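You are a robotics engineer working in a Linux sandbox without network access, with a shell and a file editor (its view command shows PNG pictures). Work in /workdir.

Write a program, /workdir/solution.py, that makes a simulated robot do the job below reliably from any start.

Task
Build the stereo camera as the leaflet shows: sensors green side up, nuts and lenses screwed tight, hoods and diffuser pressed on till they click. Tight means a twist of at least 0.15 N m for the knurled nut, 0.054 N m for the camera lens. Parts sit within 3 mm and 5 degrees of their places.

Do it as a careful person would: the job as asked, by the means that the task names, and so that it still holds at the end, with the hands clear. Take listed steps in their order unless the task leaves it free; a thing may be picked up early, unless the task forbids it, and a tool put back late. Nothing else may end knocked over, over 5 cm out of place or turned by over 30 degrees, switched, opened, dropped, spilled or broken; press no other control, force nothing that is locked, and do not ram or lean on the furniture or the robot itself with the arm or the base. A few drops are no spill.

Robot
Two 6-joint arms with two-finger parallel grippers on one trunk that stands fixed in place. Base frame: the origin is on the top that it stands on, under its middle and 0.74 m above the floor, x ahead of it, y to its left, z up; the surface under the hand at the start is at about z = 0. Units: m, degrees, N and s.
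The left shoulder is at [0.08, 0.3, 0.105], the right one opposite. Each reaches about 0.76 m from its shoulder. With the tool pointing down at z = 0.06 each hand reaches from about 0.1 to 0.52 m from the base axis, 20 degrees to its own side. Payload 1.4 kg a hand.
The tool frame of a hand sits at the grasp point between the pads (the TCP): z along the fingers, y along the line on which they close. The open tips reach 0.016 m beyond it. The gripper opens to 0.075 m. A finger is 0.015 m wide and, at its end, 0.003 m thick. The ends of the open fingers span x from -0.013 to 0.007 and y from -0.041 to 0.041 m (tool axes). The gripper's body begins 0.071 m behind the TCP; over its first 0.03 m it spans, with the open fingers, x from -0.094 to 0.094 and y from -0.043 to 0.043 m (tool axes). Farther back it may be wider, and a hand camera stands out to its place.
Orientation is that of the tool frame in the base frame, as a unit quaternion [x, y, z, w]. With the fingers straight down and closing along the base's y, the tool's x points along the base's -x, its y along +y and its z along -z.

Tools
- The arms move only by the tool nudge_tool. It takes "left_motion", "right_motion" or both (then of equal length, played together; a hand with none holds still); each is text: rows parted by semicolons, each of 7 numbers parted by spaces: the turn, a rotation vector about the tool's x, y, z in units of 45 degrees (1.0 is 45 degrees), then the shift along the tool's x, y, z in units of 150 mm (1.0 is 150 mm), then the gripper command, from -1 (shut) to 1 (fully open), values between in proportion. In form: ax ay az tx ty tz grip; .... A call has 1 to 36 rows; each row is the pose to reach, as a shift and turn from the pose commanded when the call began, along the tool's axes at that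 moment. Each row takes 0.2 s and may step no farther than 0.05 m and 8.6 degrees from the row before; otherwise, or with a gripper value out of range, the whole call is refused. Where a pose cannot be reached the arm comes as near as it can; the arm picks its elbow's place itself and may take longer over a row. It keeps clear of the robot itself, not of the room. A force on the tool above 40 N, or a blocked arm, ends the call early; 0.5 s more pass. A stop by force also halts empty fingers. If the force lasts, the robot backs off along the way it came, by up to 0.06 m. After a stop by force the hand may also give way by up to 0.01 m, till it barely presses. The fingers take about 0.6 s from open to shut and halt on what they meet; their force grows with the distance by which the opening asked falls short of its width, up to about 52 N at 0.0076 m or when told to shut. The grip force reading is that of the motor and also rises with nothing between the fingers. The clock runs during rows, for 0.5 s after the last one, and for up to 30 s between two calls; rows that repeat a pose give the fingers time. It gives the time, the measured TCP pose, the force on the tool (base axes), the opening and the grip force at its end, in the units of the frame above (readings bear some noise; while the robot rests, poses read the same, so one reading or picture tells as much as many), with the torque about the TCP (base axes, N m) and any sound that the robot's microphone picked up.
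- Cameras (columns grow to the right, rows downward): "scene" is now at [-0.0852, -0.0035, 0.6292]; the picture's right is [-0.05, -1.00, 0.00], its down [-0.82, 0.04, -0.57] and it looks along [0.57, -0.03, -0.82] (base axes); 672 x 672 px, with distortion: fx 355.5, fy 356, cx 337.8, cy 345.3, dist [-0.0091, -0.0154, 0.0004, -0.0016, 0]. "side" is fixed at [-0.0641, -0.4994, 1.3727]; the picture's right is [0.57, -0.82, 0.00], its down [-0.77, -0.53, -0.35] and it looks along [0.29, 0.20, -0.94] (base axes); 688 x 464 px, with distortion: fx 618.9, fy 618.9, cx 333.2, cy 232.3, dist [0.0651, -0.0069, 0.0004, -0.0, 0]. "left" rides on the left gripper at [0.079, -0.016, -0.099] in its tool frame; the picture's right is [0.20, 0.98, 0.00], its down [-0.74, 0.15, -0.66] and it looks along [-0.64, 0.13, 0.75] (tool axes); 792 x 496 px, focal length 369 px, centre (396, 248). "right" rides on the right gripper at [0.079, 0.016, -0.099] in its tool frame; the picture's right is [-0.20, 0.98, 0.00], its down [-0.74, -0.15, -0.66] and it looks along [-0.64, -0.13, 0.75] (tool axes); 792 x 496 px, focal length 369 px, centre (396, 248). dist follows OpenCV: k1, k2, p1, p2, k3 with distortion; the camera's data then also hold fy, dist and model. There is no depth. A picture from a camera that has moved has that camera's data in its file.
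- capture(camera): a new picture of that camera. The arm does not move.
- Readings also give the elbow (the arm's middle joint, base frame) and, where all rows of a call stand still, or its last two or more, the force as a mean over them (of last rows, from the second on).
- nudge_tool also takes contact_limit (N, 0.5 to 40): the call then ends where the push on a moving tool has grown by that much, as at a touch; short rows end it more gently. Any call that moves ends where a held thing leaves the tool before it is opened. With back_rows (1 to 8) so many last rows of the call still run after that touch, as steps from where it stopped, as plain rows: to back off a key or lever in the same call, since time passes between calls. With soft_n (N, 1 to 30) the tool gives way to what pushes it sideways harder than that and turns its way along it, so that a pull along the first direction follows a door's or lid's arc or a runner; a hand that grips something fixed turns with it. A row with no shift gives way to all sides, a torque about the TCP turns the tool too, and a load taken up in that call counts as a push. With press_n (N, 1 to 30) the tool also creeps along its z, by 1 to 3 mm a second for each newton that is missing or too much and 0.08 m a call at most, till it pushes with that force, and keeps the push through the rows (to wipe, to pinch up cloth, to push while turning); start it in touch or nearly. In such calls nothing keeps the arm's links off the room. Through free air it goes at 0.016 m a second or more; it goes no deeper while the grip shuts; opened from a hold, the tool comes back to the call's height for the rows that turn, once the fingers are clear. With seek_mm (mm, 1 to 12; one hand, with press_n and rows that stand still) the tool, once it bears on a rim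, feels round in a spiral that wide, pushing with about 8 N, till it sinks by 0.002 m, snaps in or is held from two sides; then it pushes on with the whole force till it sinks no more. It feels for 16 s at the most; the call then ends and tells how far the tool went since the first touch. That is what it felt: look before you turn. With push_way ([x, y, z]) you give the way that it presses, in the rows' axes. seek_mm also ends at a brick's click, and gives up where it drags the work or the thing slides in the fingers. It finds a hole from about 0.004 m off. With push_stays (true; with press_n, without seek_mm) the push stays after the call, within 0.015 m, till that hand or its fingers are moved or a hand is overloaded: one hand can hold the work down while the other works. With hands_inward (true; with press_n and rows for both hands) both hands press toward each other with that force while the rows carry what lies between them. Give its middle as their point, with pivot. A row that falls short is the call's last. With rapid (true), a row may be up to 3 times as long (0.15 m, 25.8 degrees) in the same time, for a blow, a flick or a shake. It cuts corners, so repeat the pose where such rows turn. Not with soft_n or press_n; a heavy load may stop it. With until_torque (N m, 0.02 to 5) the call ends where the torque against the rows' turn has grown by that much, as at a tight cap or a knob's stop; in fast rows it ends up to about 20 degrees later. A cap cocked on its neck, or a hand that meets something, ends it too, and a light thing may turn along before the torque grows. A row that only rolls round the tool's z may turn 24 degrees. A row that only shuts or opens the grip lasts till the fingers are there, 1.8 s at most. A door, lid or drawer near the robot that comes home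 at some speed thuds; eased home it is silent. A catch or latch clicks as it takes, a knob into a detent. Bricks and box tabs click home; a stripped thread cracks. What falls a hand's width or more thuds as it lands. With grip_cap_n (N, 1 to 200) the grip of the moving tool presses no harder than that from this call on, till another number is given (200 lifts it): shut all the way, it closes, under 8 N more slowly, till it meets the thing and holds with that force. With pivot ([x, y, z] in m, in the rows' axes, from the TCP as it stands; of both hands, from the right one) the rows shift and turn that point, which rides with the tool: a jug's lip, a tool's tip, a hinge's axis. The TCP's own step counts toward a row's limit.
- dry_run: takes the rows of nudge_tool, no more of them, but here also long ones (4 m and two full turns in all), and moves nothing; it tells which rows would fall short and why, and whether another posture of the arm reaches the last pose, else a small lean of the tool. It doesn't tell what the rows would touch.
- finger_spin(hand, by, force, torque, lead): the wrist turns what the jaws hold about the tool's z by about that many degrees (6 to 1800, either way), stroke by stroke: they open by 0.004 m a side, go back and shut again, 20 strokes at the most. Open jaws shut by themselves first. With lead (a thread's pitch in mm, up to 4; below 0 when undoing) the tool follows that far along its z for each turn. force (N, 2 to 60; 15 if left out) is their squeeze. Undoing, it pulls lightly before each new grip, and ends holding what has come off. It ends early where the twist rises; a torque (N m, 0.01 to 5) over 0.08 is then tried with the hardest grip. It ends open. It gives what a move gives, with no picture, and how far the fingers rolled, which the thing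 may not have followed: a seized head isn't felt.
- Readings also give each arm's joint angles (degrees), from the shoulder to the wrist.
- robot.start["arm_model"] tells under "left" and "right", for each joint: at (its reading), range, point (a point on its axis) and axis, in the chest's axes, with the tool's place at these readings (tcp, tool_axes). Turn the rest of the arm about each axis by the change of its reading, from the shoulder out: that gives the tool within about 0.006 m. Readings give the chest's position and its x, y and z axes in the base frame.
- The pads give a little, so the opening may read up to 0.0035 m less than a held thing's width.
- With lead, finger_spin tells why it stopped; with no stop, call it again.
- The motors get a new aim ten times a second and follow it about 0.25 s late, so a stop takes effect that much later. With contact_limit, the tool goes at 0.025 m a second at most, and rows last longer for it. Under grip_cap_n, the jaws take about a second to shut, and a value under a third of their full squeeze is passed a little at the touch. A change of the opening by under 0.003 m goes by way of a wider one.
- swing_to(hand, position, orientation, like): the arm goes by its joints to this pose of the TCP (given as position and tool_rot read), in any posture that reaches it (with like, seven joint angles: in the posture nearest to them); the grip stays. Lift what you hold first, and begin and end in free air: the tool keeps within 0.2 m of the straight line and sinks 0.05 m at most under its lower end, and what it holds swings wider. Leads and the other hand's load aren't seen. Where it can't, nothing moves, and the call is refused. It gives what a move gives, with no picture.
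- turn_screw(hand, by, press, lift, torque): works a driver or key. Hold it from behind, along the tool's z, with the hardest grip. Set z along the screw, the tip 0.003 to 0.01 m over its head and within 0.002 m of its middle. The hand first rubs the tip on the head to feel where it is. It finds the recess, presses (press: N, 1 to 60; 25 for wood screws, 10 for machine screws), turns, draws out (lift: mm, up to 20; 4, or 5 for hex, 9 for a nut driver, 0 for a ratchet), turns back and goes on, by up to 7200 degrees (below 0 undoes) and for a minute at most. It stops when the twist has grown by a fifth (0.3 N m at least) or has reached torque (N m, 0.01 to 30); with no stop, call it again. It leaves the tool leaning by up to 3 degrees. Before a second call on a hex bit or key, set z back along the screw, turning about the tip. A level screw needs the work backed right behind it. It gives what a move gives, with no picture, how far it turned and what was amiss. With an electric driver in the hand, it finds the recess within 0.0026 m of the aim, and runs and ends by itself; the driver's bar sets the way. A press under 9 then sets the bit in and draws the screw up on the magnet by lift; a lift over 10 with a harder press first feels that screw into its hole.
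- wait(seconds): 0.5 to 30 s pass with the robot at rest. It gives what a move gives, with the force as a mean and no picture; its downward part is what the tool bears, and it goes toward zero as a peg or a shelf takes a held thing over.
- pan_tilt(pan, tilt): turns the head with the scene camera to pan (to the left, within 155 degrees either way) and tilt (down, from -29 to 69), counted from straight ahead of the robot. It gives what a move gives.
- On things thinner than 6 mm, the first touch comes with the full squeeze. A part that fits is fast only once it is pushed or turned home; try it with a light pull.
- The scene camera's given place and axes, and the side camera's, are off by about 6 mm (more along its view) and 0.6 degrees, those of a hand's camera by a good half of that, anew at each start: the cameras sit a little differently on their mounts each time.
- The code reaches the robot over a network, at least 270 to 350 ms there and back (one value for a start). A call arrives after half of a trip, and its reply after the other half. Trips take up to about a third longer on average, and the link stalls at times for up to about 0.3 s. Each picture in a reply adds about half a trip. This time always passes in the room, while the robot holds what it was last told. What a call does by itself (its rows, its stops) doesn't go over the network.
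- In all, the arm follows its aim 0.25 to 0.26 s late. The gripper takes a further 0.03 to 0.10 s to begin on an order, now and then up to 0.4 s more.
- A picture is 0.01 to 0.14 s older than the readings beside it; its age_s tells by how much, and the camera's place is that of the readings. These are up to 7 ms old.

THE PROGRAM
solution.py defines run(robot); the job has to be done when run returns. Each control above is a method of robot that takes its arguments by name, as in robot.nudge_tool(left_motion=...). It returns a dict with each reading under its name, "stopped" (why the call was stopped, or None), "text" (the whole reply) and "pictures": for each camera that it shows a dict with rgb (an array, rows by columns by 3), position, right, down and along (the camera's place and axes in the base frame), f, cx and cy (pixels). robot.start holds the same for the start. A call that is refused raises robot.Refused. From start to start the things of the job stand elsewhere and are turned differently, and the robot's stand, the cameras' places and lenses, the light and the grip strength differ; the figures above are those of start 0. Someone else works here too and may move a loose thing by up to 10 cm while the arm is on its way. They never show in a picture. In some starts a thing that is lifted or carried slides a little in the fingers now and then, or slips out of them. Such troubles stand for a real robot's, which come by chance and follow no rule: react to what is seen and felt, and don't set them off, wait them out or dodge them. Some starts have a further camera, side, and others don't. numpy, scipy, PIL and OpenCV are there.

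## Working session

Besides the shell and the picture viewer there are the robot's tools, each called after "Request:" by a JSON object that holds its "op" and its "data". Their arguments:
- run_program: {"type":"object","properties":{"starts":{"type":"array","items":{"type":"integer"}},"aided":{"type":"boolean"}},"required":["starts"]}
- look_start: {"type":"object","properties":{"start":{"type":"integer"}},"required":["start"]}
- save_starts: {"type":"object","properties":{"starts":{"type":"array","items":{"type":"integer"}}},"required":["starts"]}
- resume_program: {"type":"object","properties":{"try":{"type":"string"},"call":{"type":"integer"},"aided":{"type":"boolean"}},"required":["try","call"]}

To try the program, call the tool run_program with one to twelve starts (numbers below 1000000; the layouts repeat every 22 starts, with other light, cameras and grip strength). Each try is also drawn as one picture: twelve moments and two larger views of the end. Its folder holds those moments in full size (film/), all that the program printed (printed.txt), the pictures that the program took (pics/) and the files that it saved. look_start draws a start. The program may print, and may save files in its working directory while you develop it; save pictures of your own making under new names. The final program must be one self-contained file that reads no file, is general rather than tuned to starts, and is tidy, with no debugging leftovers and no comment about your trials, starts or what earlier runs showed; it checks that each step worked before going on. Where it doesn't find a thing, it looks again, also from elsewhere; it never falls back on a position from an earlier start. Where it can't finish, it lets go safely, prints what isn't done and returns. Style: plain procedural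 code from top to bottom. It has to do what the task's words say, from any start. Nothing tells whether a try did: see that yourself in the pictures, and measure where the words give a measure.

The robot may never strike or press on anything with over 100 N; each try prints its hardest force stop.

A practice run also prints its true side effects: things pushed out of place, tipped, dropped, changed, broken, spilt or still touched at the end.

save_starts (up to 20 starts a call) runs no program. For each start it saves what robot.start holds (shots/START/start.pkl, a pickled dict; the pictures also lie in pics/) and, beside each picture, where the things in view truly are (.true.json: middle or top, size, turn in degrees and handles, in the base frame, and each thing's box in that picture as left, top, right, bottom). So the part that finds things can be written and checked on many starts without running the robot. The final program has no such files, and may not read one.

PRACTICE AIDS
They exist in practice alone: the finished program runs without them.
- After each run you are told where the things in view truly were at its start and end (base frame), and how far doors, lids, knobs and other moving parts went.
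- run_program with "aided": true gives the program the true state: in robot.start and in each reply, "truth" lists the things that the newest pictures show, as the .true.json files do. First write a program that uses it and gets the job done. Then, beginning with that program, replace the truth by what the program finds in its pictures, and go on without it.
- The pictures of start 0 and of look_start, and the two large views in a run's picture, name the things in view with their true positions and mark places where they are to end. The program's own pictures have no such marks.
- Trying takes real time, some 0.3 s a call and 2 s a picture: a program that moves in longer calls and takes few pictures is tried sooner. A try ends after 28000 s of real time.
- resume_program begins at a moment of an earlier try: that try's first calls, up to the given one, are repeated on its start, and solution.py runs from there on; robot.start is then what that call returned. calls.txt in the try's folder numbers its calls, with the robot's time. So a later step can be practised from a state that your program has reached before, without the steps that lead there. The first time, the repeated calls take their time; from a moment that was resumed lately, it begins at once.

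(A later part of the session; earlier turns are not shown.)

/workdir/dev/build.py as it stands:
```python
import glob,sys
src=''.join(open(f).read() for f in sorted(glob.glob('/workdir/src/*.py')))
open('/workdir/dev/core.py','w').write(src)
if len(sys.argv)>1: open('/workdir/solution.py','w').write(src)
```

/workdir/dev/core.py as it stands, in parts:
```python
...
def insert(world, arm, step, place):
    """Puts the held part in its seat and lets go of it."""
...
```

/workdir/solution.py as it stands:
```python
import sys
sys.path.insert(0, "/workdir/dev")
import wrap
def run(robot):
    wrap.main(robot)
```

```bash
cd /workdir && python dev/build.py && python -c "
import sys; sys.path.insert(0,'dev'); import wrap; print('ok')" && python -m pyflakes dev/core.py 2>&1 | head; cat src/c_edges.py src/f_detect.py; free -m; df -h /workdir | tail -1
```

```text
ok
python3.13: No module named pyflakes


# ---------------------------------------------------------------- fitting shapes to pictures

# The outline of the finger on the +y side, in tool axes, counted from its pad.
FINGER = np.array([(6.41, 23.47, -50.25), (6.52, 7.54, -12.58), (6.35, 2.7, 15.07),
                   (5.04, 0.3, 15.51), (-6.63, -0.33, 12.81), (-49.33, 2.16, -35.04)])


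def project(view, points):
    """Pixels and depths of points."""
    X = apply(view.inverse, points)
    depth = np.maximum(X[..., 2], 1.0)
    return X[..., :2] / depth[..., None] * view.f + view.centre, depth


def place_camera(view, T):
    view.pose, view.inverse = T, inverse(T)


def on_level(view, pixels, z):
    """Where the rays through pixels meet the height z."""
    rays = (np.asarray(pixels, float) - view.centre) / view.f
    rays = np.concatenate([rays, np.ones_like(rays[..., :1])], -1) @ view.pose[:3, :3].T
    eye = view.pose[:3, 3]
    return eye + rays * ((z - eye[2]) / np.minimum(rays[..., 2:], -1e-3))


def segment(a, b, step):
    a, b = np.array(a, float), np.array(b, float)
    count = max(3, int(length(b - a) / step))
    along = (np.arange(count)[:, None] + 0.5) / count
    return np.hstack([a + along * (b - a), np.tile((b - a) / length(b - a), (count, 1))])


def outline(shape, eye, step):
    """Points on a shape's edges and contours as seen from eye, each with its tangent."""
    out = []
    for e in shape:
        levels = {e.z0, e.z1}
        if e.kind == "box":
            corners = [(e.x + i * e.a, e.y + j * e.b) for i, j in ((-1, -1), (1, -1), (1, 1), (-1, 1))]
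            out += [segment((*corners[i - 1], z), (*corners[i], z), step) for i in range(4) for z in levels]
            uprights = corners
        else:
            angles = np.linspace(0, 2 * np.pi, max(10, int(2 * np.pi * e.a / step)), endpoint=False)
            c, s, o = np.cos(angles), np.sin(angles), 0 * angles
            if e.a > 2.6 or e.z0 == e.z1:
                out += [np.c_[e.x + e.a * c, e.y + e.a * s, o + z, -s, c, o] for z in levels]
            toward = np.arctan2(eye[1] - e.y, eye[0] - e.x)
            aside = np.arccos(min(1, e.a / np.hypot(eye[0] - e.x, eye[1] - e.y)))
            uprights = [(e.x + e.a * np.cos(a), e.y + e.a * np.sin(a)) for a in (toward - aside, toward + aside)]
        if e.z1 - e.z0 > 7:
            out += [segment((*p, e.z0), (*p, e.z1), step) for p in uprights]
    return np.vstack(out)


def hidden(shape, eye, points, grow=-0.15):
    """Which points lie behind the solids of a shape."""
    out = np.zeros(len(points), bool)
    d = eye - points + 1e-9
    for e in shape:
        if e.z0 == e.z1:
            continue
        offset = points[:, :2] - (e.x, e.y)
        spans = [((e.z0 - grow - points[:, 2]) / d[:, 2], (e.z1 + grow - points[:, 2]) / d[:, 2])]
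        if e.kind == "box":
            spans += [((-h - grow - offset[:, i]) / d[:, i], (h + grow - offset[:, i]) / d[:, i])
                      for i, h in enumerate((e.a, e.b))]
        else:
            A, B = (d[:, :2] ** 2).sum(1), (offset * d[:, :2]).sum(1)
            root = np.sqrt(np.maximum(B * B - A * ((offset ** 2).sum(1) - (e.a + grow) ** 2), 0))
            spans.append(((-B - root) / A, (-B + root) / A))
        spans = np.sort(spans, axis=1)
        out |= np.minimum(spans[:, 1].min(0), 1) > np.maximum(spans[:, 0].max(0), 0)
    return out


def in_picture(view, pixels):
    """Which pixels lie in the picture and are not covered by the robot."""
    rows, columns = view.covered.shape
    u, v = np.round(pixels).astype(int).T
    inside = (u > 3) & (u < columns - 4) & (v > 3) & (v < rows - 4)
    return inside & ~view.covered[np.clip(v, 0, rows - 1), np.clip(u, 0, columns - 1)]


def with_normals(view, T, edges):
    pixels = project(view, apply(T, edges[:, :3]))[0]
    tangents = project(view, apply(T, edges[:, :3] + 0.1 * edges[:, 3:]))[0] - pixels
    return edges[:, :3], pixels, tangents[:, ::-1] * (-1, 1) / (length(tangents)[:, None] + 1e-9)


def visible_edges(view, shape, T, others=(), spacing=4.0):
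    """The visible edge points of a shape at T: in its own frame, as pixels, and their normals."""
    eye = view.pose[:3, 3]
    own_eye = apply(inverse(T), eye)
    edges = outline(shape, own_eye, spacing * max(project(view, T[:3, 3])[1], 120) / view.f)
    pixels, depth = project(view, apply(T, edges[:, :3]))
    edges = edges[in_picture(view, pixels) & (depth > 30)]
    edges = edges[~hidden(shape, own_eye, edges[:, :3])]
    for other, U in others:
        edges = edges[~hidden(other, apply(inverse(U), eye), apply(inverse(U) @ T, edges[:, :3]))]
    return with_normals(view, T, edges)


def nearest_edges(view, pixels, normals, reach):
    """For each pixel: how far along its normal the picture has an edge, and how clear it is."""
    steps = np.arange(-reach - 1.5, reach + 1.6, 0.5)
    profile = 0
    for aside in (-1.2, 0, 1.2):
        at = ((pixels + aside * normals[:, ::-1] * (-1, 1))[:, None]
              + steps[:, None] * normals[:, None]).astype(np.float32)
        profile = profile + cv2.remap(view.smooth, at, None, cv2.INTER_LINEAR,
                                      borderMode=cv2.BORDER_REPLICATE) / 3
    slope, steps = length(profile[:, 2:] - profile[:, :-2]), steps[2:-2]
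    before, here, after = slope[:, :-2], slope[:, 1:-1], slope[:, 2:]
    merit = ((here >= before) & (here > after)) * np.minimum(here, 20) * np.exp(-(steps / reach) ** 2)
    best = np.arange(len(pixels)), merit.argmax(1)
    a, b, c = before[best], here[best], after[best]
    found = merit[best] > 0
    return (found * (steps[best[1]] + 0.25 * (a - c) / np.minimum(a - 2 * b + c, -1e-6)),
            found * np.clip((b - 2) / 6, 0, 1))


def pixel_slopes(view, T, points):
    """How the pixels of points change with a twist of their frame T (N x 2 x 6)."""
    X = apply(view.inverse @ T, points)
    J = np.zeros((len(X), 2, 3))
    J[:, 0, 0] = J[:, 1, 1] = view.f / X[:, 2]
    J[:, :, 2] = -view.f * X[:, :2] / X[:, 2:] ** 2
    J = J @ (view.inverse @ T)[:3, :3]
    return np.concatenate([J, np.cross(points[:, None], J)], axis=2)


def best_shift(view, pixels, normals, reach):
    """The shift within reach that lays most of the edge points on edges of the picture."""
    corner = np.floor(pixels.min(0)).astype(int) - reach - 2
    size = np.ceil(pixels.max(0)).astype(int) + reach + 3 - corner
    patch = cv2.warpAffine(view.smooth, np.float32([[1, 0, -corner[0]], [0, 1, -corner[1]]]),
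                           tuple(size), borderMode=cv2.BORDER_REPLICATE)
    gx, gy = cv2.Sobel(patch, -1, 1, 0) / 8, cv2.Sobel(patch, -1, 0, 1) / 8
    xx, xy, yy = (gx * gx).sum(2), (gx * gy).sum(2), (gy * gy).sum(2)
    bins = np.round(np.arctan2(normals[:, 1], normals[:, 0]) / np.pi * 8).astype(int) % 8
    score = np.zeros((2 * reach + 1, 2 * reach + 1), np.float32)
    for k in set(bins):
        c, s = np.cos(k * np.pi / 8), np.sin(k * np.pi / 8)
        across = c * c * xx + 2 * c * s * xy + s * s * yy
        strength = np.clip(np.sqrt(np.maximum(2 * across - xx - yy, 0)) / 7, 0, 1).astype(np.float32)
        strength = cv2.GaussianBlur(strength, (0, 0), 1.2)
        for u, v in np.round(pixels[bins == k]).astype(int) - corner - reach:
            score += strength[v:v + 2 * reach + 1, u:u + 2 * reach + 1]
    v, u = np.unravel_index(score.argmax(), score.shape)
    return np.array([u - reach, v - reach]), score.max() / len(pixels)


def fit_edges(view, edges_at, T, sigma, search=0, reaches=(4, 3, 2, 2, 1.5)):
    """Moves T, by about sigma in its own axes, till the edges_at(T) lie on the picture's.

    Returns the pose, the share of the edges that was found, and the pose's covariance.
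    """
    prior, start = np.diag(1 / np.square(sigma)), T
    support, covariance = 0.0, np.diag(np.square(sigma))
    for reach in ([None] if search else []) + list(reaches):
        points, pixels, normals = edges_at(T)
        if len(points) < 12:
            return start, 0.0, covariance
        if reach is None:
            offsets, clear = normals @ best_shift(view, pixels, normals, search)[0], np.ones(len(points))
        else:
            offsets, clear = nearest_edges(view, pixels, normals, reach)
        J = np.einsum("ni,nij->nj", normals, pixel_slopes(view, T, points))
        step, drift = np.zeros(6), untwist(inverse(start) @ T)
        for _ in range(4):
            weights = clear / (1 + ((offsets - J @ step) / (0.35 * (reach or 99))) ** 2)
            weights = weights * 6 * min(1, 40 / len(points))
            covariance = np.linalg.inv(J.T @ (J * weights[:, None]) + prior)
            step = covariance @ (J.T @ (weights * offsets) - prior @ drift)
        T = T @ twist(step)
        support = np.mean((np.abs(offsets - J @ step) < 1.0) & (clear > 0.25))
    return T, support, covariance


def fit_shape(view, shape, T, sigma, others=(), **options):
    return fit_edges(view, lambda U: visible_edges(view, shape, U, others), T, sigma, **options)


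def finger_points(opening, side):
    return (FINGER + (0, opening / 2, 0)) * (1, side, 1)


def finger_edges(view, opening, T):
    lines = [finger_points(opening, side) for side in (-1, 1)]
    edges = np.vstack([segment(a, b, 1.2) for line in lines for a, b in zip(line, line[1:])])
    return with_normals(view, T, edges[edges[:, 2] > -25])


def gripper_mask(view, tool, opening):
    """The pixels that a hand's own gripper covers in its camera."""
    mask = np.zeros(view.smooth.shape[:2], np.uint8)
    body = [(x, y, z) for x in (-45, 0) for y in (-50, 50) for z in (-85, -68)]
    for points in (*(np.vstack([finger_points(opening, side), [(x, side * (opening / 2 + 27), -64) for x in (-50, 7)]])
                     for side in (-1, 1)), body):
        corners = project(view, apply(tool, points))[0]
        cv2.fillConvexPoly(mask, cv2.convexHull(np.round(corners).astype(np.int32)), 1)
    return cv2.dilate(mask, np.ones((7, 7), np.uint8)) > 0


# ---------------------------------------------------------------- finding things in pictures

CELL, MAP_CORNER, MAP_SIZE = 2.0, np.array([-400.0, -950.0]), (700, 950)
LEAFLET = np.array([(0, -210, 0), (0, 210, 0), (149, 210, 257), (149, -210, 257),
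                    (185, -210, 0), (185, 210, 0)], float)


def tones_of(rgb):
    """Brightness, redness and greenness of each pixel against those of the blue table top."""
    logs = np.log(cv2.GaussianBlur(rgb.astype(np.float32), (0, 0), 0.7) + 8)
    tones = logs @ np.float32([[1 / 3, 1, -0.5], [1 / 3, 0, 1], [1 / 3, -1, -0.5]])
    bright, red, green = tones[::4, ::4].reshape(-1, 3).T
    bluish = (bright > 3.9) & (red < -0.12) & (red > -0.6) & (green > 0) & (green < -0.4 * red)
    if bluish.sum() < 200:
        return tones - np.float32([4.85, -0.28, 0.06])
    return tones - np.median(np.c_[bright, red, green][bluish], axis=0).astype(np.float32)


def likeness(tones, colour):
    best = 0
    for ranges in COLOURS[colour]:
        low, high = np.float32(ranges[::2]), np.float32(ranges[1::2])
        off = [(channel - np.clip(channel, a, b)) / np.float32(soft)
               for channel, a, b, soft in zip(cv2.split(tones), low, high, (0.15, 0.06, 0.035))]
        best = np.maximum(best, cv2.exp(-np.minimum(off[0] ** 2 + off[1] ** 2 + off[2] ** 2, 20)))
    return best


def to_cells(xy):
    return (np.asarray(xy)[..., :2] - MAP_CORNER) / CELL


def from_above(view, image, z=0.0, step=1):
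    """An image of a view laid out on the map (every step-th cell), as if all it shows were at the height z."""
    lens = np.array([[view.f, 0, view.centre[0]], [0, view.f, view.centre[1]], [0, 0, 1]])
    plane = np.array([[CELL * step, 0, MAP_CORNER[0]], [0, CELL * step, MAP_CORNER[1]], [0, 0, z], [0, 0, 1]])
    H = lens @ view.inverse[:3] @ plane
    columns, rows = MAP_SIZE[0] // step, MAP_SIZE[1] // step
    laid = cv2.warpPerspective(np.float32(image), H, (columns, rows), flags=cv2.INTER_LINEAR | cv2.WARP_INVERSE_MAP)
    depth = np.float32(H[2, 0] * np.arange(columns)) + np.float32(H[2, 1] * np.arange(rows)[:, None] + H[2, 2])
    return laid * ((depth > 30) & (depth < 3.2 * (view.pose[2, 3] - z)))


def fill_hull(image, pixels, value):
    corners = np.round(np.clip(pixels, -5000, 5000) * 8).astype(np.int32)
    cv2.fillConvexPoly(image, cv2.convexHull(corners), value, shift=3)


def rim(e, z, grow=0.0):
    """The corners of a solid's cross-section at the height z."""
    angles = np.arange(16) * np.pi / 8
    unit = [(-1, -1), (1, -1), (1, 1), (-1, 1)] if e.kind == "box" else np.c_[np.cos(angles), np.sin(angles)]
    return np.c_[np.multiply(unit, (e.a + grow, e.b + grow)) + (e.x, e.y), np.full(len(unit), z)]


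def corners_of(e, grow=0.0):
    return np.vstack([rim(e, e.z0, grow), rim(e, e.z1, grow)])


def painted(view, shape, T, size):
    """The shape's silhouette in a square view, and the part of it that has each colour."""
    names = [ANY, *COLOURS]
    labels, eye = np.zeros((size, size), np.uint8), apply(inverse(T), view.pose[:3, 3])
    for e in sorted(shape, key=lambda e: e.z1 * np.sign(eye[2])):
        if e.z1 > e.z0:
            fill_hull(labels, project(view, apply(T, corners_of(e)))[0], 1 + names.index(e.side))
        if eye[2] > e.z1:
            fill_hull(labels, project(view, apply(T, rim(e, e.z1)))[0], 1 + names.index(e.top))
    return labels > 0, {names[k - 1]: labels == k for k in np.unique(labels) if k > 1}


def match_colours(view, kind, poses, reach):
    """Of the poses, each shifted by up to reach, the one that best fits the colours; and how well."""
    middle = apply(poses[0], (0, 0, kind.shape[0].z1 / 2))
    scale = max(1.1, kind.radius / 40)
    half, slide = int((np.hypot(kind.radius, kind.height * 0.75) + 8) / scale), int(np.ceil(reach / scale))
    along = middle - view.pose[:3, 3]
    right = np.cross(view.pose[:3, 1], along)
    axes = np.array([v / length(v) for v in (right, np.cross(along, right), along)]).T
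    patch = Record(f=length(along) / scale, centre=np.full(2, float(half)))
    place_camera(patch, frame(axes, view.pose[:3, 3]))
    grid = np.dstack([*np.meshgrid(*[np.arange(-half - slide, half + slide + 1) / patch.f] * 2)])
    source = project(view, apply(patch.pose, 100 * np.dstack([grid, np.ones(grid.shape[:2])])))[0].astype(np.float32)
    tones = cv2.remap(view.tones, source, None, cv2.INTER_LINEAR)
    seen = cv2.remap(np.uint8(~view.covered), source, None, cv2.INTER_NEAREST) > 0
    maps = {colour: np.where(seen, likeness(tones, colour), np.float32(0.5))
            for colour in {"table", "wood"} | {c for e in kind.shape for c in (e.top, e.side) if c}}
    ground = np.maximum(maps["table"], maps["wood"] * (1.0 if kind.rest else 0.5))

    def share(likely, mask):
        return cv2.matchTemplate(likely, np.float32(mask / mask.sum()), cv2.TM_CCORR)

    best = 0.0, poses[0]
    for T in poses:
        silhouette, colours = painted(patch, kind.shape, T, 2 * half + 1)
        away = cv2.distanceTransform(np.uint8(~silhouette), cv2.DIST_L2, 3)
        weights = {colour: np.sqrt(mask.sum()) for colour, mask in colours.items()}
        score = sum(weights[c] * share(maps[c], colours[c]) for c in colours) / sum(weights.values())
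        score = score * share(ground, (away > 1.5) & (away < 5))
        row, column = np.unravel_index(score.argmax(), score.shape)
        if score.max() > best[0]:
            moved = on_level(patch, patch.centre + (column - slide, row - slide), middle[2]) - middle
            best = score.max(), pose(*moved) @ T
    return best


def seeds_of(view, kind):
    """Places within reach where the picture has a blob of the kind's colour and size, with table round it."""
    for colour in {kind.colour, "table"} - set(view.likely):
        view.likely[colour] = likeness(view.tones, colour) * ~view.covered
    step = 2 if kind.radius < 50 else 5
    blob, ground = (from_above(view, view.likely[colour], kind.rest + 0.7 * kind.shape[0].z1, step)
                    for colour in (kind.colour, "table"))
    size = int(1.9 * kind.radius / CELL / step) | 1
    near = cv2.GaussianBlur(cv2.blur(blob, (size, size)), (0, 0), size / 6)
    wide = 2 * size + 9
    peaks = ((near == cv2.dilate(near, np.ones((size // 2 | 1,) * 2))) & (near > 0.12)
             & (cv2.blur(ground, (wide, wide)) > 0.25) & (near > 1.5 * cv2.blur(blob, (wide, wide))))
    seeds = np.argwhere(peaks)[:, ::-1] * step * CELL + MAP_CORNER
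    return [seed for seed in seeds if min(length(seed - arm_base(hand)[:2]) for hand in SIDE) < 830]


def table_sigma(kind, place=4.0, height=0.5):
    """How far a thing that stands on the table may be from where it is expected."""
    return place, place, height, 0.3 * DEG, 0.3 * DEG, 4 * DEG if kind.period else 1e-3


def detect(view, kinds, around=None):
    """The things of these kinds that a view shows, best first; around = (place, distance) limits the search."""
    found, view.likely = [], {}
    for kind in kinds:
        yaws = np.arange(0, kind.period or 0.01, min(4.5 / kind.radius, 15 * DEG) if kind.radius < 50 else 4 * DEG)
        for seed in seeds_of(view, kind):
            if around is None or length(seed - around[0][:2]) < around[1]:
                colours, T = match_colours(view, kind, [pose(*seed, kind.rest, yaw) for yaw in yaws],
                                           5 + 0.3 * kind.radius)
                if colours > 0.4:
                    T, edges, _ = fit_shape(view, kind.shape, T, table_sigma(kind), reaches=(3, 2, 1.5))
                    found.append(Record(kind=kind, pose=T, colours=colours, edges=edges,
                                        score=0.7 * colours + 0.3 * edges, thing=None,
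                                        grain=length(T[:3, 3] - view.pose[:3, 3]) / view.f))
    kept = []
    for one in sorted(found, key=lambda one: -one.score):
        if not any(overlap(one.kind, one.pose, other.kind, other.pose) for other in kept):
            kept.append(one)
    return kept


def overlap(kind, T, other, U):
    """Whether the bodies of two things at T and U would lie in each other."""
    if other.radius > kind.radius:
        return overlap(other, U, kind, T)
    x, y, _ = np.abs(apply(inverse(T), U[:3, 3]))
    return np.hypot(max(0, x - kind.shape[0].a + kind.width / 2), y) < 0.45 * (kind.width + other.width)


def find_leaflet(views):
    """The pose of the leaflet's foot, from the paper that the views show and the table before it."""
    def on_face(across, up):
        return np.array([(u * 0.5, a, u * 0.866) for a in across for u in up])

    across, up = np.linspace(-195, 195, 9), np.linspace(12, 285, 7)
    face, foot = on_face(across, up), on_face(across, [0]) - (15, 0, 0)
    beside = np.vstack([on_face((-225, 225), up[2:]), on_face(across, [312])])
    layers = []
    for view in views:
        paper = cv2.morphologyEx(likeness(view.tones, "paper"), cv2.MORPH_CLOSE, np.ones((9, 9)))
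        table = likeness(view.tones, "table")
        layers.append([cv2.GaussianBlur(layer * ~view.covered, (0, 0), 2)
                       for layer in (2 * paper - 1 - table, 2 * table - 1 - paper, 0.3 - paper)])

    def best_of(xs, ys, yaws):
        best, places = (-np.inf,), np.array([(x, y, 0) for x in xs for y in ys], np.float32)
        for yaw in yaws:
            score, turned = 0, pose(yaw=yaw)
            for view, images in zip(views, layers):
                to_eye = view.pose[:3, 3] - places - apply(turned, face.mean(0))
                facing = to_eye @ apply(turned, (-0.866, 0, 0.5)) / length(to_eye)
                for image, points, weight in zip(images, (face, foot, beside), (1, 2, 1.5)):
                    pixels = np.float32(project(view, places[:, None] + apply(turned, points))[0])
                    score = score + weight * np.maximum(facing, 0) * cv2.remap(image, pixels, None, cv2.INTER_LINEAR).sum(1)
            best = max(best, (score.max(), *places[score.argmax(), :2], yaw))
        return best[1:]

    x, y, yaw = best_of(np.arange(100, 900, 25), np.arange(-700, 700, 25), np.arange(-130, 131, 6) * DEG)
    for step in (8, 3):
        steps = np.arange(-4, 5) * step
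        x, y, yaw = best_of(x + steps, y + steps, yaw + steps * 0.2 * DEG)
    return pose(x, y, 0, yaw)


def fill_solid(view, mask, corners):
    """Marks where a convex solid shows, as far as it lies before the camera."""
    pixels, depth = project(view, corners)
    if depth.min() <= 25 < depth.max():
        pixels, depth = project(view, np.linspace(corners[:, None], corners[None], 12).reshape(-1, 3))
    if depth.max() > 25:
        fill_hull(mask, pixels[depth > 25], 1)


def cover(world, view):
    """Marks the pixels of a view where the robot or the leaflet is in the way."""
    mask = np.uint8(view.covered)
    balls = [robot_balls(hand, q)[:8 if hand == view.shot.owner.hand else None] for hand, q in view.joints.items()]
    solids = [ball[:3] + (ball[3] + 4) * BALL for ball in np.vstack([MAST, *balls])]
    solids += [corners_of(foot, 5) for foot in ARM_FEET]
    if world.leaflet is not None:
        solids.append(apply(world.leaflet, LEAFLET * (1, 1.03, 1.03)))
    for corners in solids:
        fill_solid(view, mask, corners)
    view.covered = mask > 0
    return view


BALL = np.array([p / length(p) for p in np.mgrid[-1:2, -1:2, -1:2].reshape(3, -1).T if p.any()])
               total        used        free      shared  buff/cache   available
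Mem:            3984         365        3476          13         366        3619
Swap:              0           0           0
/dev/vda        252G  2.9G   79G   4% /
```

Request:
{"op": "run_program", "data": {"starts": [0,1,2,4,5,6,7,8,9,10,11,13], "aided": true}}

```text
start 0: the program ran to its end; ended at 752 s after 352 calls; force stops 0; side effects: none; picture: runs/025_start0/film.png
truly, at the start (base frame, m): camera back plate middle [0.351, -0.063, 0.027], turned 132.0 degrees; sensor board middle [0.193, -0.148, 0.004], turned 102.0 degrees; light filter middle [0.185, 0.187, 0.016], turned -26.0 degrees; lens holder middle [0.066, 0.143, 0.012], turned -147.0 degrees; brass spacer middle [0.138, -0.166, 0.015], turned 133.0 degrees; sensor board middle [0.331, 0.174, 0.004], turned 141.0 degrees; light filter middle [0.251, 0.155, 0.016], turned -26.0 degrees; lens holder middle [0.201, -0.031, 0.012], turned 110.0 degrees; brass spacer middle [0.433, -0.031, 0.015], turned -70.0 degrees; blue projector middle [0.417, 0.07, 0.023], turned 68.0 degrees; orange front plate middle [0.316, -0.155, 0.019], turned -50.0 degrees; knurled nut middle [0.565, -0.079, 0.008], turned -174.0 degrees; camera lens middle [0.591, -0.467, 0.017], turned -57.0 degrees; lens hood middle [0.489, -0.33, 0.018], turned -67.0 degrees; knurled nut middle [0.381, -0.327, 0.008], turned 139.0 degrees; camera lens middle [0.534, -0.18, 0.017], turned 114.0 degrees
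truly, at the end (base frame, m): camera back plate middle [0.351, -0.063, 0.027], turned 132.0 degrees; sensor board middle [0.228, -0.136, 0.004], turned -144.0 degrees; light filter middle [0.185, 0.187, 0.016], turned -26.0 degrees; lens holder middle [0.066, 0.143, 0.012], turned -147.0 degrees; brass spacer middle [0.138, -0.166, 0.015], turned 133.0 degrees; sensor board middle [0.31, -0.018, 0.012], turned 132.0 degrees; light filter middle [0.251, 0.155, 0.016], turned -26.0 degrees; lens holder middle [0.201, -0.031, 0.012], turned 110.0 degrees; brass spacer middle [0.433, -0.031, 0.015], turned -70.0 degrees; blue projector middle [0.417, 0.07, 0.023], turned 68.0 degrees; orange front plate middle [0.316, -0.155, 0.019], turned -50.0 degrees; knurled nut middle [0.565, -0.079, 0.008], turned -174.0 degrees; camera lens middle [0.591, -0.467, 0.017], turned -57.0 degrees; lens hood middle [0.489, -0.33, 0.018], turned -67.0 degrees; knurled nut middle [0.381, -0.327, 0.008], turned 139.0 degrees; camera lens middle [0.534, -0.18, 0.017], turned 114.0 degrees

start 1: the program ran to its end; ended at 276 s after 122 calls; force stops 0; side effects: none; picture: runs/025_start1/film.png
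truly, at the start (base frame, m): camera back plate middle [0.35, 0.262, 0.027], turned -90.0 degrees; sensor board middle [0.232, 0.488, 0.004], turned 44.0 degrees; light filter middle [0.398, 0.539, 0.016], turned -102.0 degrees; lens holder middle [0.303, 0.45, 0.012], turned -177.0 degrees; brass spacer middle [0.497, 0.556, 0.015], turned -123.0 degrees; sensor board middle [0.151, 0.337, 0.004], turned 92.0 degrees; light filter middle [0.383, 0.467, 0.016], turned -102.0 degrees; lens holder middle [0.467, 0.461, 0.012], turned -49.0 degrees; brass spacer middle [0.169, 0.399, 0.015], turned -3.0 degrees; blue projector middle [0.409, 0.011, 0.023], turned -19.0 degrees; orange front plate middle [0.264, 0.219, 0.019], turned -84.0 degrees; knurled nut middle [0.161, 0.153, 0.008], turned -71.0 degrees; camera lens middle [0.484, 0.214, 0.017], turned -41.0 degrees; lens hood middle [0.179, 0.245, 0.018], turned -99.0 degrees; knurled nut middle [0.433, 0.171, 0.008], turned -86.0 degrees; camera lens middle [0.408, 0.107, 0.017], turned -87.0 degrees
truly, at the end (base frame, m): camera back plate middle [0.35, 0.262, 0.027], turned -90.0 degrees; sensor board middle [0.349, 0.322, 0.012], turned 91.0 degrees; light filter middle [0.398, 0.539, 0.016], turned -102.0 degrees; lens holder middle [0.303, 0.45, 0.012], turned -177.0 degrees; brass spacer middle [0.497, 0.556, 0.015], turned -123.0 degrees; sensor board middle [0.151, 0.337, 0.004], turned 92.0 degrees; light filter middle [0.383, 0.467, 0.016], turned -102.0 degrees; lens holder middle [0.467, 0.461, 0.012], turned -49.0 degrees; brass spacer middle [0.169, 0.399, 0.015], turned -3.0 degrees; blue projector middle [0.409, 0.011, 0.023], turned -19.0 degrees; orange front plate middle [0.264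, 0.219, 0.019], turned -84.0 degrees; knurled nut middle [0.161, 0.153, 0.008], turned -71.0 degrees; camera lens middle [0.484, 0.214, 0.017], turned -41.0 degrees; lens hood middle [0.179, 0.245, 0.018], turned -99.0 degrees; knurled nut middle [0.433, 0.171, 0.008], turned -86.0 degrees; camera lens middle [0.408, 0.107, 0.017], turned -87.0 degrees

start 2: the program ran to its end; ended at 1860 s after 988 calls; force stops 0; side effects: cam hood0 is still touched; picture: runs/025_start2/film.png
truly, at the start (base frame, m): camera back plate middle [0.341, 0.253, 0.027], turned -87.0 degrees; sensor board middle [0.224, 0.527, 0.004], turned -100.0 degrees; light filter middle [0.308, 0.522, 0.016], turned -99.0 degrees; lens holder middle [0.427, 0.505, 0.012], turned 123.0 degrees; brass spacer middle [0.465, 0.163, 0.015], turned -110.0 degrees; sensor board middle [0.331, 0.634, 0.004], turned -117.0 degrees; light filter middle [0.296, 0.449, 0.016], turned -99.0 degrees; lens holder middle [0.112, 0.424, 0.012], turned -132.0 degrees; brass spacer middle [0.483, 0.593, 0.015], turned -68.0 degrees; blue projector middle [0.479, 0.426, 0.023], turned -87.0 degrees; orange front plate middle [0.239, 0.215, 0.019], turned -91.0 degrees; knurled nut middle [0.587, 0.041, 0.008], turned -78.0 degrees; camera lens middle [0.415, 0.018, 0.017], turned 124.0 degrees; lens hood middle [0.386, -0.166, 0.018], turned -80.0 degrees; knurled nut middle [0.486, 0.219, 0.008], turned 101.0 degrees; camera lens middle [0.285, 0.023, 0.017], turned 5.0 degrees
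truly, at the end (base frame, m): camera back plate middle [0.337, 0.252, 0.027], turned -88.0 degrees; sensor board middle [0.335, 0.312, 0.012], turned -89.0 degrees; light filter middle [0.335, 0.312, 0.018], turned -89.0 degrees; lens holder middle [0.335, 0.312, 0.032], turned 91.0 degrees; brass spacer middle [0.334, 0.36, 0.022], turned -109.0 degrees; sensor board middle [0.339, 0.192, 0.012], turned 92.0 degrees; light filter middle [0.339, 0.192, 0.018], turned 92.0 degrees; lens holder middle [0.339, 0.192, 0.032], turned 91.0 degrees; brass spacer middle [0.341, 0.144, 0.022], turned 147.0 degrees; blue projector middle [0.337, 0.252, 0.031], turned -88.0 degrees; orange front plate middle [0.337, 0.252, 0.041], turned -88.0 degrees; knurled nut middle [0.341, 0.144, 0.049], turned -108.0 degrees; camera lens middle [0.335, 0.312, 0.054], turned 112.0 degrees; lens hood middle [0.387, -0.149, 0.019], turned -78.0 degrees; knurled nut middle [0.334, 0.36, 0.049], turned 168.0 degrees; camera lens middle [0.339, 0.192, 0.054], turned -24.0 degrees

start 4: the program ran to its end; ended at 867 s after 487 calls; force stops 0; side effects: cam nut0 is still touched; picture: runs/025_start4/film.png
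truly, at the start (base frame, m): camera back plate middle [0.38, -0.124, 0.027], turned -40.0 degrees; sensor board middle [0.336, 0.138, 0.004], turned -6.0 degrees; light filter middle [0.173, 0.188, 0.016], turned -63.0 degrees; lens holder middle [0.099, 0.02, 0.012], turned -157.0 degrees; brass spacer middle [0.124, 0.068, 0.015], turned 86.0 degrees; sensor board middle [0.115, -0.049, 0.004], turned 63.0 degrees; light filter middle [0.207, 0.122, 0.016], turned -63.0 degrees; lens holder middle [0.385, 0.083, 0.012], turned -83.0 degrees; brass spacer middle [0.237, -0.293, 0.015], turned 44.0 degrees; blue projector middle [0.475, -0.048, 0.023], turned -64.0 degrees; orange front plate middle [0.301, -0.166, 0.019], turned -45.0 degrees; knurled nut middle [0.261, 0.032, 0.008], turned 170.0 degrees; camera lens middle [0.614, -0.223, 0.017], turned -68.0 degrees; lens hood middle [0.313, -0.404, 0.018], turned -110.0 degrees; knurled nut middle [0.546, -0.366, 0.008], turned -98.0 degrees; camera lens middle [0.5, -0.339, 0.017], turned 123.0 degrees
truly, at the end (base frame, m): camera back plate middle [0.273, -0.406, 0.079], turned -5.0 degrees; sensor board middle [0.323, -0.405, 0.042], turned -5.0 degrees; light filter middle [0.325, -0.407, 0.047], turned 175.0 degrees; lens holder middle [0.22, -0.403, 0.105], turned -4.0 degrees; brass spacer middle [0.371, -0.412, 0.033], turned -7.0 degrees; sensor board middle [0.213, -0.396, 0.088], turned -5.0 degrees; light filter middle [0.214, -0.398, 0.093], turned -5.0 degrees; lens holder middle [0.33, -0.412, 0.059], turned -4.0 degrees; brass spacer middle [0.172, -0.396, 0.116], turned -160.0 degrees; blue projector middle [0.274, -0.407, 0.082], turned -102.0 degrees; orange front plate middle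 [0.278, -0.411, 0.091], turned -5.0 degrees; knurled nut middle [0.183, -0.406, 0.144], turned 155.0 degrees; camera lens middle [0.614, -0.223, 0.017], turned -68.0 degrees; lens hood middle [0.269, -0.434, 0.018], turned -118.0 degrees; knurled nut middle [0.546, -0.366, 0.008], turned -98.0 degrees; camera lens middle [0.5, -0.339, 0.017], turned 123.0 degrees

start 5: the program ran to its end; ended at 851 s after 447 calls; force stops 2, the hardest at 40 N; side effects: camera parts bin was pushed out of place; cam filter0 is still touched; picture: runs/025_start5/film.png
truly, at the start (base frame, m): camera back plate middle [0.357, -0.112, 0.027], turned -48.0 degrees; sensor board middle [0.204, 0.253, 0.004], turned -147.0 degrees; light filter middle [0.269, 0.198, 0.016], turned -69.0 degrees; lens holder middle [0.07, -0.15, 0.012], turned 77.0 degrees; brass spacer middle [0.405, 0.088, 0.015], turned 33.0 degrees; sensor board middle [0.185, -0.04, 0.004], turned -178.0 degrees; light filter middle [0.295, 0.129, 0.016], turned -69.0 degrees; lens holder middle [0.241, -0.252, 0.012], turned 105.0 degrees; brass spacer middle [0.299, 0.051, 0.015], turned 106.0 degrees; blue projector middle [0.485, 0.011, 0.023], turned -89.0 degrees; orange front plate middle [0.301, -0.166, 0.019], turned -45.0 degrees; knurled nut middle [0.524, -0.104, 0.008], turned 173.0 degrees; camera lens middle [0.317, -0.354, 0.017], turned -7.0 degrees; lens hood middle [0.527, -0.397, 0.018], turned -131.0 degrees; knurled nut middle [0.42, 0.043, 0.008], turned -28.0 degrees; camera lens middle [0.748, -0.308, 0.017], turned 169.0 degrees
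truly, at the end (base frame, m): camera back plate middle [0.341, -0.132, 0.027], turned -31.0 degrees; sensor board middle [0.393, -0.164, 0.012], turned 148.0 degrees; light filter middle [0.027, 0.408, 0.025], turned -16.0 degrees; lens holder middle [0.07, -0.15, 0.012], turned 77.0 degrees; brass spacer middle [0.329, -0.099, 0.015], turned 145.0 degrees; sensor board middle [0.291, -0.101, 0.012], turned 149.0 degrees; light filter middle [0.072, 0.378, 0.007], turned -16.0 degrees; lens holder middle [0.241, -0.252, 0.012], turned 105.0 degrees; brass spacer middle [0.21, -0.06, 0.015], turned 4.0 degrees; blue projector middle [0.452, -0.059, 0.023], turned -120.0 degrees; orange front plate middle [0.295, -0.175, 0.019], turned -39.0 degrees; knurled nut middle [0.524, -0.104, 0.008], turned 173.0 degrees; camera lens middle [0.317, -0.354, 0.017], turned -7.0 degrees; lens hood middle [0.527, -0.397, 0.018], turned -131.0 degrees; knurled nut middle [0.386, -0.071, 0.008], turned -124.0 degrees; camera lens middle [0.748, -0.308, 0.017], turned 169.0 degrees

start 6: the program ran to its end; ended at 398 s after 221 calls; force stops 0; side effects: none; picture: runs/025_start6/film.png
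truly, at the start (base frame, m): camera back plate middle [0.445, -0.163, 0.027], turned -45.0 degrees; sensor board middle [0.371, 0.04, 0.004], turned -30.0 degrees; light filter middle [0.23, 0.051, 0.016], turned -29.0 degrees; lens holder middle [0.307, 0.127, 0.012], turned 17.0 degrees; brass spacer middle [0.203, -0.024, 0.015], turned 38.0 degrees; sensor board middle [0.133, 0.105, 0.004], turned -88.0 degrees; light filter middle [0.295, 0.015, 0.016], turned -29.0 degrees; lens holder middle [0.235, -0.076, 0.012], turned 105.0 degrees; brass spacer middle [0.158, -0.231, 0.015], turned 107.0 degrees; blue projector middle [0.241, -0.205, 0.023], turned -76.0 degrees; orange front plate middle [0.359, -0.22, 0.019], turned -46.0 degrees; knurled nut middle [0.58, -0.099, 0.008], turned -20.0 degrees; camera lens middle [0.415, -0.476, 0.017], turned -29.0 degrees; lens hood middle [0.7, -0.304, 0.018], turned -55.0 degrees; knurled nut middle [0.55, -0.304, 0.008], turned 127.0 degrees; camera lens middle [0.675, -0.197, 0.017], turned 175.0 degrees
truly, at the end (base frame, m): camera back plate middle [0.445, -0.163, 0.027], turned -45.0 degrees; sensor board middle [0.403, -0.12, 0.012], turned -45.0 degrees; light filter middle [0.221, 0.037, 0.016], turned -28.0 degrees; lens holder middle [0.307, 0.127, 0.012], turned 17.0 degrees; brass spacer middle [0.203, -0.024, 0.015], turned 38.0 degrees; sensor board middle [0.488, -0.205, 0.012], turned 135.0 degrees; light filter middle [0.403, -0.12, 0.018], turned -45.0 degrees; lens holder middle [0.235, -0.076, 0.012], turned 105.0 degrees; brass spacer middle [0.158, -0.231, 0.015], turned 107.0 degrees; blue projector middle [0.241, -0.205, 0.023], turned -76.0 degrees; orange front plate middle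 [0.359, -0.22, 0.019], turned -46.0 degrees; knurled nut middle [0.58, -0.099, 0.008], turned -20.0 degrees; camera lens middle [0.415, -0.476, 0.017], turned -29.0 degrees; lens hood middle [0.7, -0.304, 0.018], turned -55.0 degrees; knurled nut middle [0.55, -0.304, 0.008], turned 127.0 degrees; camera lens middle [0.675, -0.197, 0.017], turned 175.0 degrees

start 7: the program ran to its end; ended at 1748 s after 924 calls; force stops 0; side effects: none; picture: runs/025_start7/film.png
truly, at the start (base frame, m): camera back plate middle [0.33, -0.231, 0.027], turned -92.0 degrees; sensor board middle [0.164, -0.018, 0.004], turned 92.0 degrees; light filter middle [0.389, 0.083, 0.016], turned -74.0 degrees; lens holder middle [0.236, 0.153, 0.012], turned 97.0 degrees; brass spacer middle [0.395, -0.393, 0.015], turned 69.0 degrees; sensor board middle [0.219, 0.05, 0.004], turned -151.0 degrees; light filter middle [0.41, 0.012, 0.016], turned -74.0 degrees; lens holder middle [0.492, 0.102, 0.012], turned -88.0 degrees; brass spacer middle [0.566, 0.031, 0.015], turned 34.0 degrees; blue projector middle [0.424, -0.444, 0.023], turned -171.0 degrees; orange front plate middle [0.237, -0.19, 0.019], turned -85.0 degrees; knurled nut middle [0.493, -0.02, 0.008], turned 58.0 degrees; camera lens middle [0.419, -0.178, 0.017], turned 33.0 degrees; lens hood middle [0.294, -0.553, 0.018], turned 160.0 degrees; knurled nut middle [0.157, -0.289, 0.008], turned -93.0 degrees; camera lens middle [0.233, -0.464, 0.017], turned -39.0 degrees
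truly, at the end (base frame, m): camera back plate middle [0.331, -0.229, 0.027], turned -93.0 degrees; sensor board middle [0.335, -0.169, 0.012], turned 87.0 degrees; light filter middle [0.335, -0.169, 0.018], turned -93.0 degrees; lens holder middle [0.328, -0.289, 0.032], turned 86.0 degrees; brass spacer middle [0.325, -0.337, 0.022], turned 22.0 degrees; sensor board middle [0.328, -0.289, 0.012], turned -94.0 degrees; light filter middle [0.328, -0.289, 0.018], turned -94.0 degrees; lens holder middle [0.334, -0.169, 0.032], turned -95.0 degrees; brass spacer middle [0.337, -0.121, 0.022], turned 30.0 degrees; blue projector middle [0.331, -0.229, 0.031], turned -3.0 degrees; orange front plate middle [0.331, -0.229, 0.041], turned -93.0 degrees; knurled nut middle [0.337, -0.121, 0.049], turned -90.0 degrees; camera lens middle [0.328, -0.289, 0.054], turned -48.0 degrees; lens hood middle [0.335, -0.169, 0.06], turned 158.0 degrees; knurled nut middle [0.325, -0.337, 0.049], turned -105.0 degrees; camera lens middle [0.334, -0.169, 0.054], turned 106.0 degrees

start 8: the program ran to its end; ended at 449 s after 234 calls; force stops 0; side effects: none; picture: runs/025_start8/film.png
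truly, at the start (base frame, m): camera back plate middle [0.395, 0.019, 0.027], turned 179.0 degrees; sensor board middle [-0.056, 0.105, 0.004], turned -94.0 degrees; light filter middle [0.15, 0.067, 0.016], turned -11.0 degrees; lens holder middle [0.372, 0.222, 0.012], turned 46.0 degrees; brass spacer middle [0.129, -0.013, 0.015], turned 13.0 degrees; sensor board middle [0.445, -0.13, 0.004], turned 145.0 degrees; light filter middle [0.222, 0.053, 0.016], turned -11.0 degrees; lens holder middle [0.287, 0.156, 0.012], turned -83.0 degrees; brass spacer middle [0.129, -0.064, 0.015], turned 39.0 degrees; blue projector middle [0.472, 0.15, 0.023], turned 34.0 degrees; orange front plate middle [0.38, -0.055, 0.019], turned 0.0 degrees; knurled nut middle [0.309, -0.167, 0.008], turned 99.0 degrees; camera lens middle [0.611, 0.153, 0.017], turned 164.0 degrees; lens hood middle [0.549, 0.118, 0.018], turned 95.0 degrees; knurled nut middle [0.347, 0.16, 0.008], turned -125.0 degrees; camera lens middle [0.625, -0.205, 0.017], turned -33.0 degrees
truly, at the end (base frame, m): camera back plate middle [0.395, 0.019, 0.027], turned 179.0 degrees; sensor board middle [-0.16, -0.047, 0.004], turned -119.0 degrees; light filter middle [0.15, 0.067, 0.016], turned -11.0 degrees; lens holder middle [0.372, 0.222, 0.012], turned 46.0 degrees; brass spacer middle [0.129, -0.013, 0.015], turned 13.0 degrees; sensor board middle [0.335, 0.02, 0.012], turned 180.0 degrees; light filter middle [0.222, 0.053, 0.016], turned -11.0 degrees; lens holder middle [0.287, 0.156, 0.012], turned -83.0 degrees; brass spacer middle [0.129, -0.064, 0.015], turned 39.0 degrees; blue projector middle [0.472, 0.15, 0.023], turned 34.0 degrees; orange front plate middle [0.38, -0.055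, 0.019], turned 0.0 degrees; knurled nut middle [0.309, -0.167, 0.008], turned 99.0 degrees; camera lens middle [0.611, 0.153, 0.017], turned 164.0 degrees; lens hood middle [0.549, 0.118, 0.018], turned 95.0 degrees; knurled nut middle [0.347, 0.16, 0.008], turned -125.0 degrees; camera lens middle [0.625, -0.205, 0.017], turned -33.0 degrees

start 9: the program ran to its end; ended at 669 s after 281 calls; force stops 0; side effects: none; picture: runs/025_start9/film.png
truly, at the start (base frame, m): camera back plate middle [0.453, -0.009, 0.027], turned -5.0 degrees; sensor board middle [0.117, 0.213, 0.004], turned 100.0 degrees; light filter middle [0.125, -0.053, 0.016], turned 29.0 degrees; lens holder middle [0.44, 0.069, 0.012], turned 8.0 degrees; brass spacer middle [0.147, 0.051, 0.015], turned 163.0 degrees; sensor board middle [0.068, 0.139, 0.004], turned 139.0 degrees; light filter middle [0.19, -0.017, 0.016], turned 29.0 degrees; lens holder middle [0.347, -0.246, 0.012], turned 4.0 degrees; brass spacer middle [0.213, 0.125, 0.015], turned -158.0 degrees; blue projector middle [0.554, 0.119, 0.023], turned 5.0 degrees; orange front plate middle [0.43, -0.105, 0.019], turned 0.0 degrees; knurled nut middle [0.256, 0.012, 0.008], turned -96.0 degrees; camera lens middle [0.512, -0.206, 0.017], turned -180.0 degrees; lens hood middle [0.726, -0.182, 0.018], turned -43.0 degrees; knurled nut middle [0.458, -0.253, 0.008], turned 147.0 degrees; camera lens middle [0.605, -0.094, 0.017], turned -50.0 degrees
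truly, at the end (base frame, m): camera back plate middle [0.453, -0.009, 0.027], turned -5.0 degrees; sensor board middle [0.117, 0.213, 0.004], turned 100.0 degrees; light filter middle [0.125, -0.053, 0.016], turned 29.0 degrees; lens holder middle [0.44, 0.069, 0.012], turned 8.0 degrees; brass spacer middle [0.147, 0.051, 0.015], turned 163.0 degrees; sensor board middle [0.394, -0.003, 0.012], turned 174.0 degrees; light filter middle [0.19, -0.017, 0.016], turned 29.0 degrees; lens holder middle [0.347, -0.246, 0.012], turned 4.0 degrees; brass spacer middle [0.213, 0.125, 0.015], turned -158.0 degrees; blue projector middle [0.554, 0.119, 0.023], turned 5.0 degrees; orange front plate middle [0.43, -0.105, 0.019], turned 0.0 degrees; knurled nut middle [0.256, 0.012, 0.008], turned -96.0 degrees; camera lens middle [0.512, -0.206, 0.017], turned -180.0 degrees; lens hood middle [0.726, -0.182, 0.018], turned -43.0 degrees; knurled nut middle [0.458, -0.253, 0.008], turned 147.0 degrees; camera lens middle [0.605, -0.094, 0.017], turned -50.0 degrees

start 10: the program ran to its end; ended at 1614 s after 896 calls; force stops 0; side effects: none; picture: runs/025_start10/film.png
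truly, at the start (base frame, m): camera back plate middle [0.327, -0.248, 0.027], turned -91.0 degrees; sensor board middle [0.222, 0.05, 0.004], turned -121.0 degrees; light filter middle [0.378, -0.008, 0.016], turned -122.0 degrees; lens holder middle [0.281, 0.113, 0.012], turned 158.0 degrees; brass spacer middle [0.479, 0.116, 0.015], turned 1.0 degrees; sensor board middle [0.574, 0.056, 0.004], turned -130.0 degrees; light filter middle [0.339, -0.071, 0.016], turned -122.0 degrees; lens holder middle [0.481, -0.132, 0.012], turned -168.0 degrees; brass spacer middle [0.426, -0.177, 0.015], turned 167.0 degrees; blue projector middle [0.494, -0.256, 0.023], turned -18.0 degrees; orange front plate middle [0.201, -0.238, 0.019], turned -96.0 degrees; knurled nut middle [0.417, -0.228, 0.008], turned 144.0 degrees; camera lens middle [0.475, -0.482, 0.017], turned -28.0 degrees; lens hood middle [0.375, -0.622, 0.018], turned -50.0 degrees; knurled nut middle [0.395, -0.372, 0.008], turned 120.0 degrees; camera lens middle [0.29, -0.436, 0.017], turned 12.0 degrees
truly, at the end (base frame, m): camera back plate middle [0.329, -0.247, 0.027], turned -92.0 degrees; sensor board middle [0.328, -0.307, 0.012], turned 88.0 degrees; light filter middle [0.331, -0.188, 0.018], turned -92.0 degrees; lens holder middle [0.331, -0.187, 0.032], turned -93.0 degrees; brass spacer middle [0.332, -0.139, 0.022], turned -72.0 degrees; sensor board middle [0.331, -0.187, 0.012], turned -92.0 degrees; light filter middle [0.328, -0.307, 0.018], turned 88.0 degrees; lens holder middle [0.328, -0.307, 0.032], turned -93.0 degrees; brass spacer middle [0.326, -0.355, 0.022], turned 171.0 degrees; blue projector middle [0.33, -0.247, 0.031], turned -92.0 degrees; orange front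 plate middle [0.33, -0.247, 0.041], turned 89.0 degrees; knurled nut middle [0.326, -0.355, 0.049], turned 59.0 degrees; camera lens middle [0.331, -0.187, 0.054], turned 103.0 degrees; lens hood middle [0.331, -0.187, 0.06], turned 83.0 degrees; knurled nut middle [0.332, -0.139, 0.049], turned 89.0 degrees; camera lens middle [0.328, -0.307, 0.054], turned -17.0 degrees

start 11: the program ran to its end; ended at 1407 s after 664 calls; force stops 0; side effects: none; picture: runs/025_start11/film.png
truly, at the start (base frame, m): camera back plate middle [0.334, 0.259, 0.027], turned -96.0 degrees; sensor board middle [0.161, 0.543, 0.004], turned -161.0 degrees; light filter middle [0.294, 0.561, 0.016], turned -122.0 degrees; lens holder middle [0.469, 0.206, 0.012], turned 132.0 degrees; brass spacer middle [0.333, 0.043, 0.015], turned 132.0 degrees; sensor board middle [0.199, 0.404, 0.004], turned -140.0 degrees; light filter middle [0.254, 0.498, 0.016], turned -122.0 degrees; lens holder middle [0.303, 0.643, 0.012], turned 18.0 degrees; brass spacer middle [0.168, 0.106, 0.015], turned -116.0 degrees; blue projector middle [0.504, 0.451, 0.023], turned 172.0 degrees; orange front plate middle [0.242, 0.213, 0.019], turned -91.0 degrees; knurled nut middle [0.499, 0.277, 0.008], turned 50.0 degrees; camera lens middle [0.18, -0.131, 0.017], turned 40.0 degrees; lens hood middle [0.554, 0.004, 0.018], turned -81.0 degrees; knurled nut middle [0.368, -0.145, 0.008], turned 40.0 degrees; camera lens middle [0.177, 0.042, 0.017], turned -82.0 degrees
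truly, at the end (base frame, m): camera back plate middle [0.334, 0.259, 0.027], turned -96.0 degrees; sensor board middle [0.327, 0.2, 0.012], turned 84.0 degrees; light filter middle [0.294, 0.561, 0.016], turned -122.0 degrees; lens holder middle [0.469, 0.206, 0.012], turned 132.0 degrees; brass spacer middle [0.333, 0.043, 0.015], turned 132.0 degrees; sensor board middle [0.307, 0.287, 0.014], turned 124.0 degrees; light filter middle [0.254, 0.498, 0.016], turned -122.0 degrees; lens holder middle [0.303, 0.643, 0.012], turned 18.0 degrees; brass spacer middle [0.168, 0.106, 0.015], turned -116.0 degrees; blue projector middle [0.504, 0.451, 0.023], turned 172.0 degrees; orange front plate middle [0.242, 0.213, 0.019], turned -91.0 degrees; knurled nut middle [0.499, 0.277, 0.008], turned 50.0 degrees; camera lens middle [0.18, -0.131, 0.017], turned 40.0 degrees; lens hood middle [0.554, 0.004, 0.018], turned -81.0 degrees; knurled nut middle [0.368, -0.145, 0.008], turned 40.0 degrees; camera lens middle [0.177, 0.042, 0.017], turned -82.0 degrees

start 13: the program ran to its end; ended at 2149 s after 1072 calls; force stops 0; side effects: none; picture: runs/025_start13/film.png
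truly, at the start (base frame, m): camera back plate middle [0.376, 0.136, 0.027], turned -93.0 degrees; sensor board middle [0.543, 0.423, 0.004], turned 53.0 degrees; light filter middle [0.329, 0.385, 0.016], turned -68.0 degrees; lens holder middle [0.244, 0.306, 0.012], turned -14.0 degrees; brass spacer middle [0.469, 0.31, 0.015], turned 29.0 degrees; light filter middle [0.356, 0.316, 0.016], turned -68.0 degrees; lens holder middle [0.31, 0.518, 0.012], turned -32.0 degrees; brass spacer middle [0.49, -0.074, 0.015], turned 149.0 degrees; blue projector middle [0.495, 0.258, 0.023], turned 61.0 degrees; orange front plate middle [0.276, 0.133, 0.019], turned -87.0 degrees; knurled nut middle [0.207, 0.133, 0.008], turned 87.0 degrees; camera lens middle [0.474, -0.028, 0.017], turned -144.0 degrees; lens hood middle [0.31, -0.272, 0.018], turned -125.0 degrees; knurled nut middle [0.44, -0.083, 0.008], turned 127.0 degrees; camera lens middle [0.247, -0.153, 0.017], turned -40.0 degrees; lens hood middle [0.457, -0.182, 0.018], turned 127.0 degrees
truly, at the end (base frame, m): camera back plate middle [0.38, 0.136, 0.027], turned -94.0 degrees; sensor board middle [0.385, 0.196, 0.012], turned -94.0 degrees; light filter middle [0.376, 0.076, 0.018], turned -94.0 degrees; lens holder middle [0.376, 0.076, 0.032], turned -95.0 degrees; sensor board middle [0.376, 0.076, 0.012], turned 86.0 degrees; light filter middle [0.384, 0.196, 0.018], turned -94.0 degrees; lens holder middle [0.385, 0.196, 0.032], turned -94.0 degrees; brass spacer middle [0.388, 0.244, 0.023], turned -122.0 degrees; blue projector middle [0.381, 0.136, 0.031], turned -4.0 degrees; orange front plate middle [0.381, 0.136, 0.042], turned -94.0 degrees; knurled nut middle [0.372, 0.028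, 0.049], turned 124.0 degrees; camera lens middle [0.181, -0.011, 0.017], turned 151.0 degrees; lens hood middle [0.31, -0.272, 0.018], turned -125.0 degrees; knurled nut middle [0.388, 0.243, 0.05], turned -80.0 degrees; camera lens middle [0.376, 0.076, 0.054], turned -2.0 degrees; lens hood middle [0.457, -0.182, 0.018], turned 127.0 degrees
```

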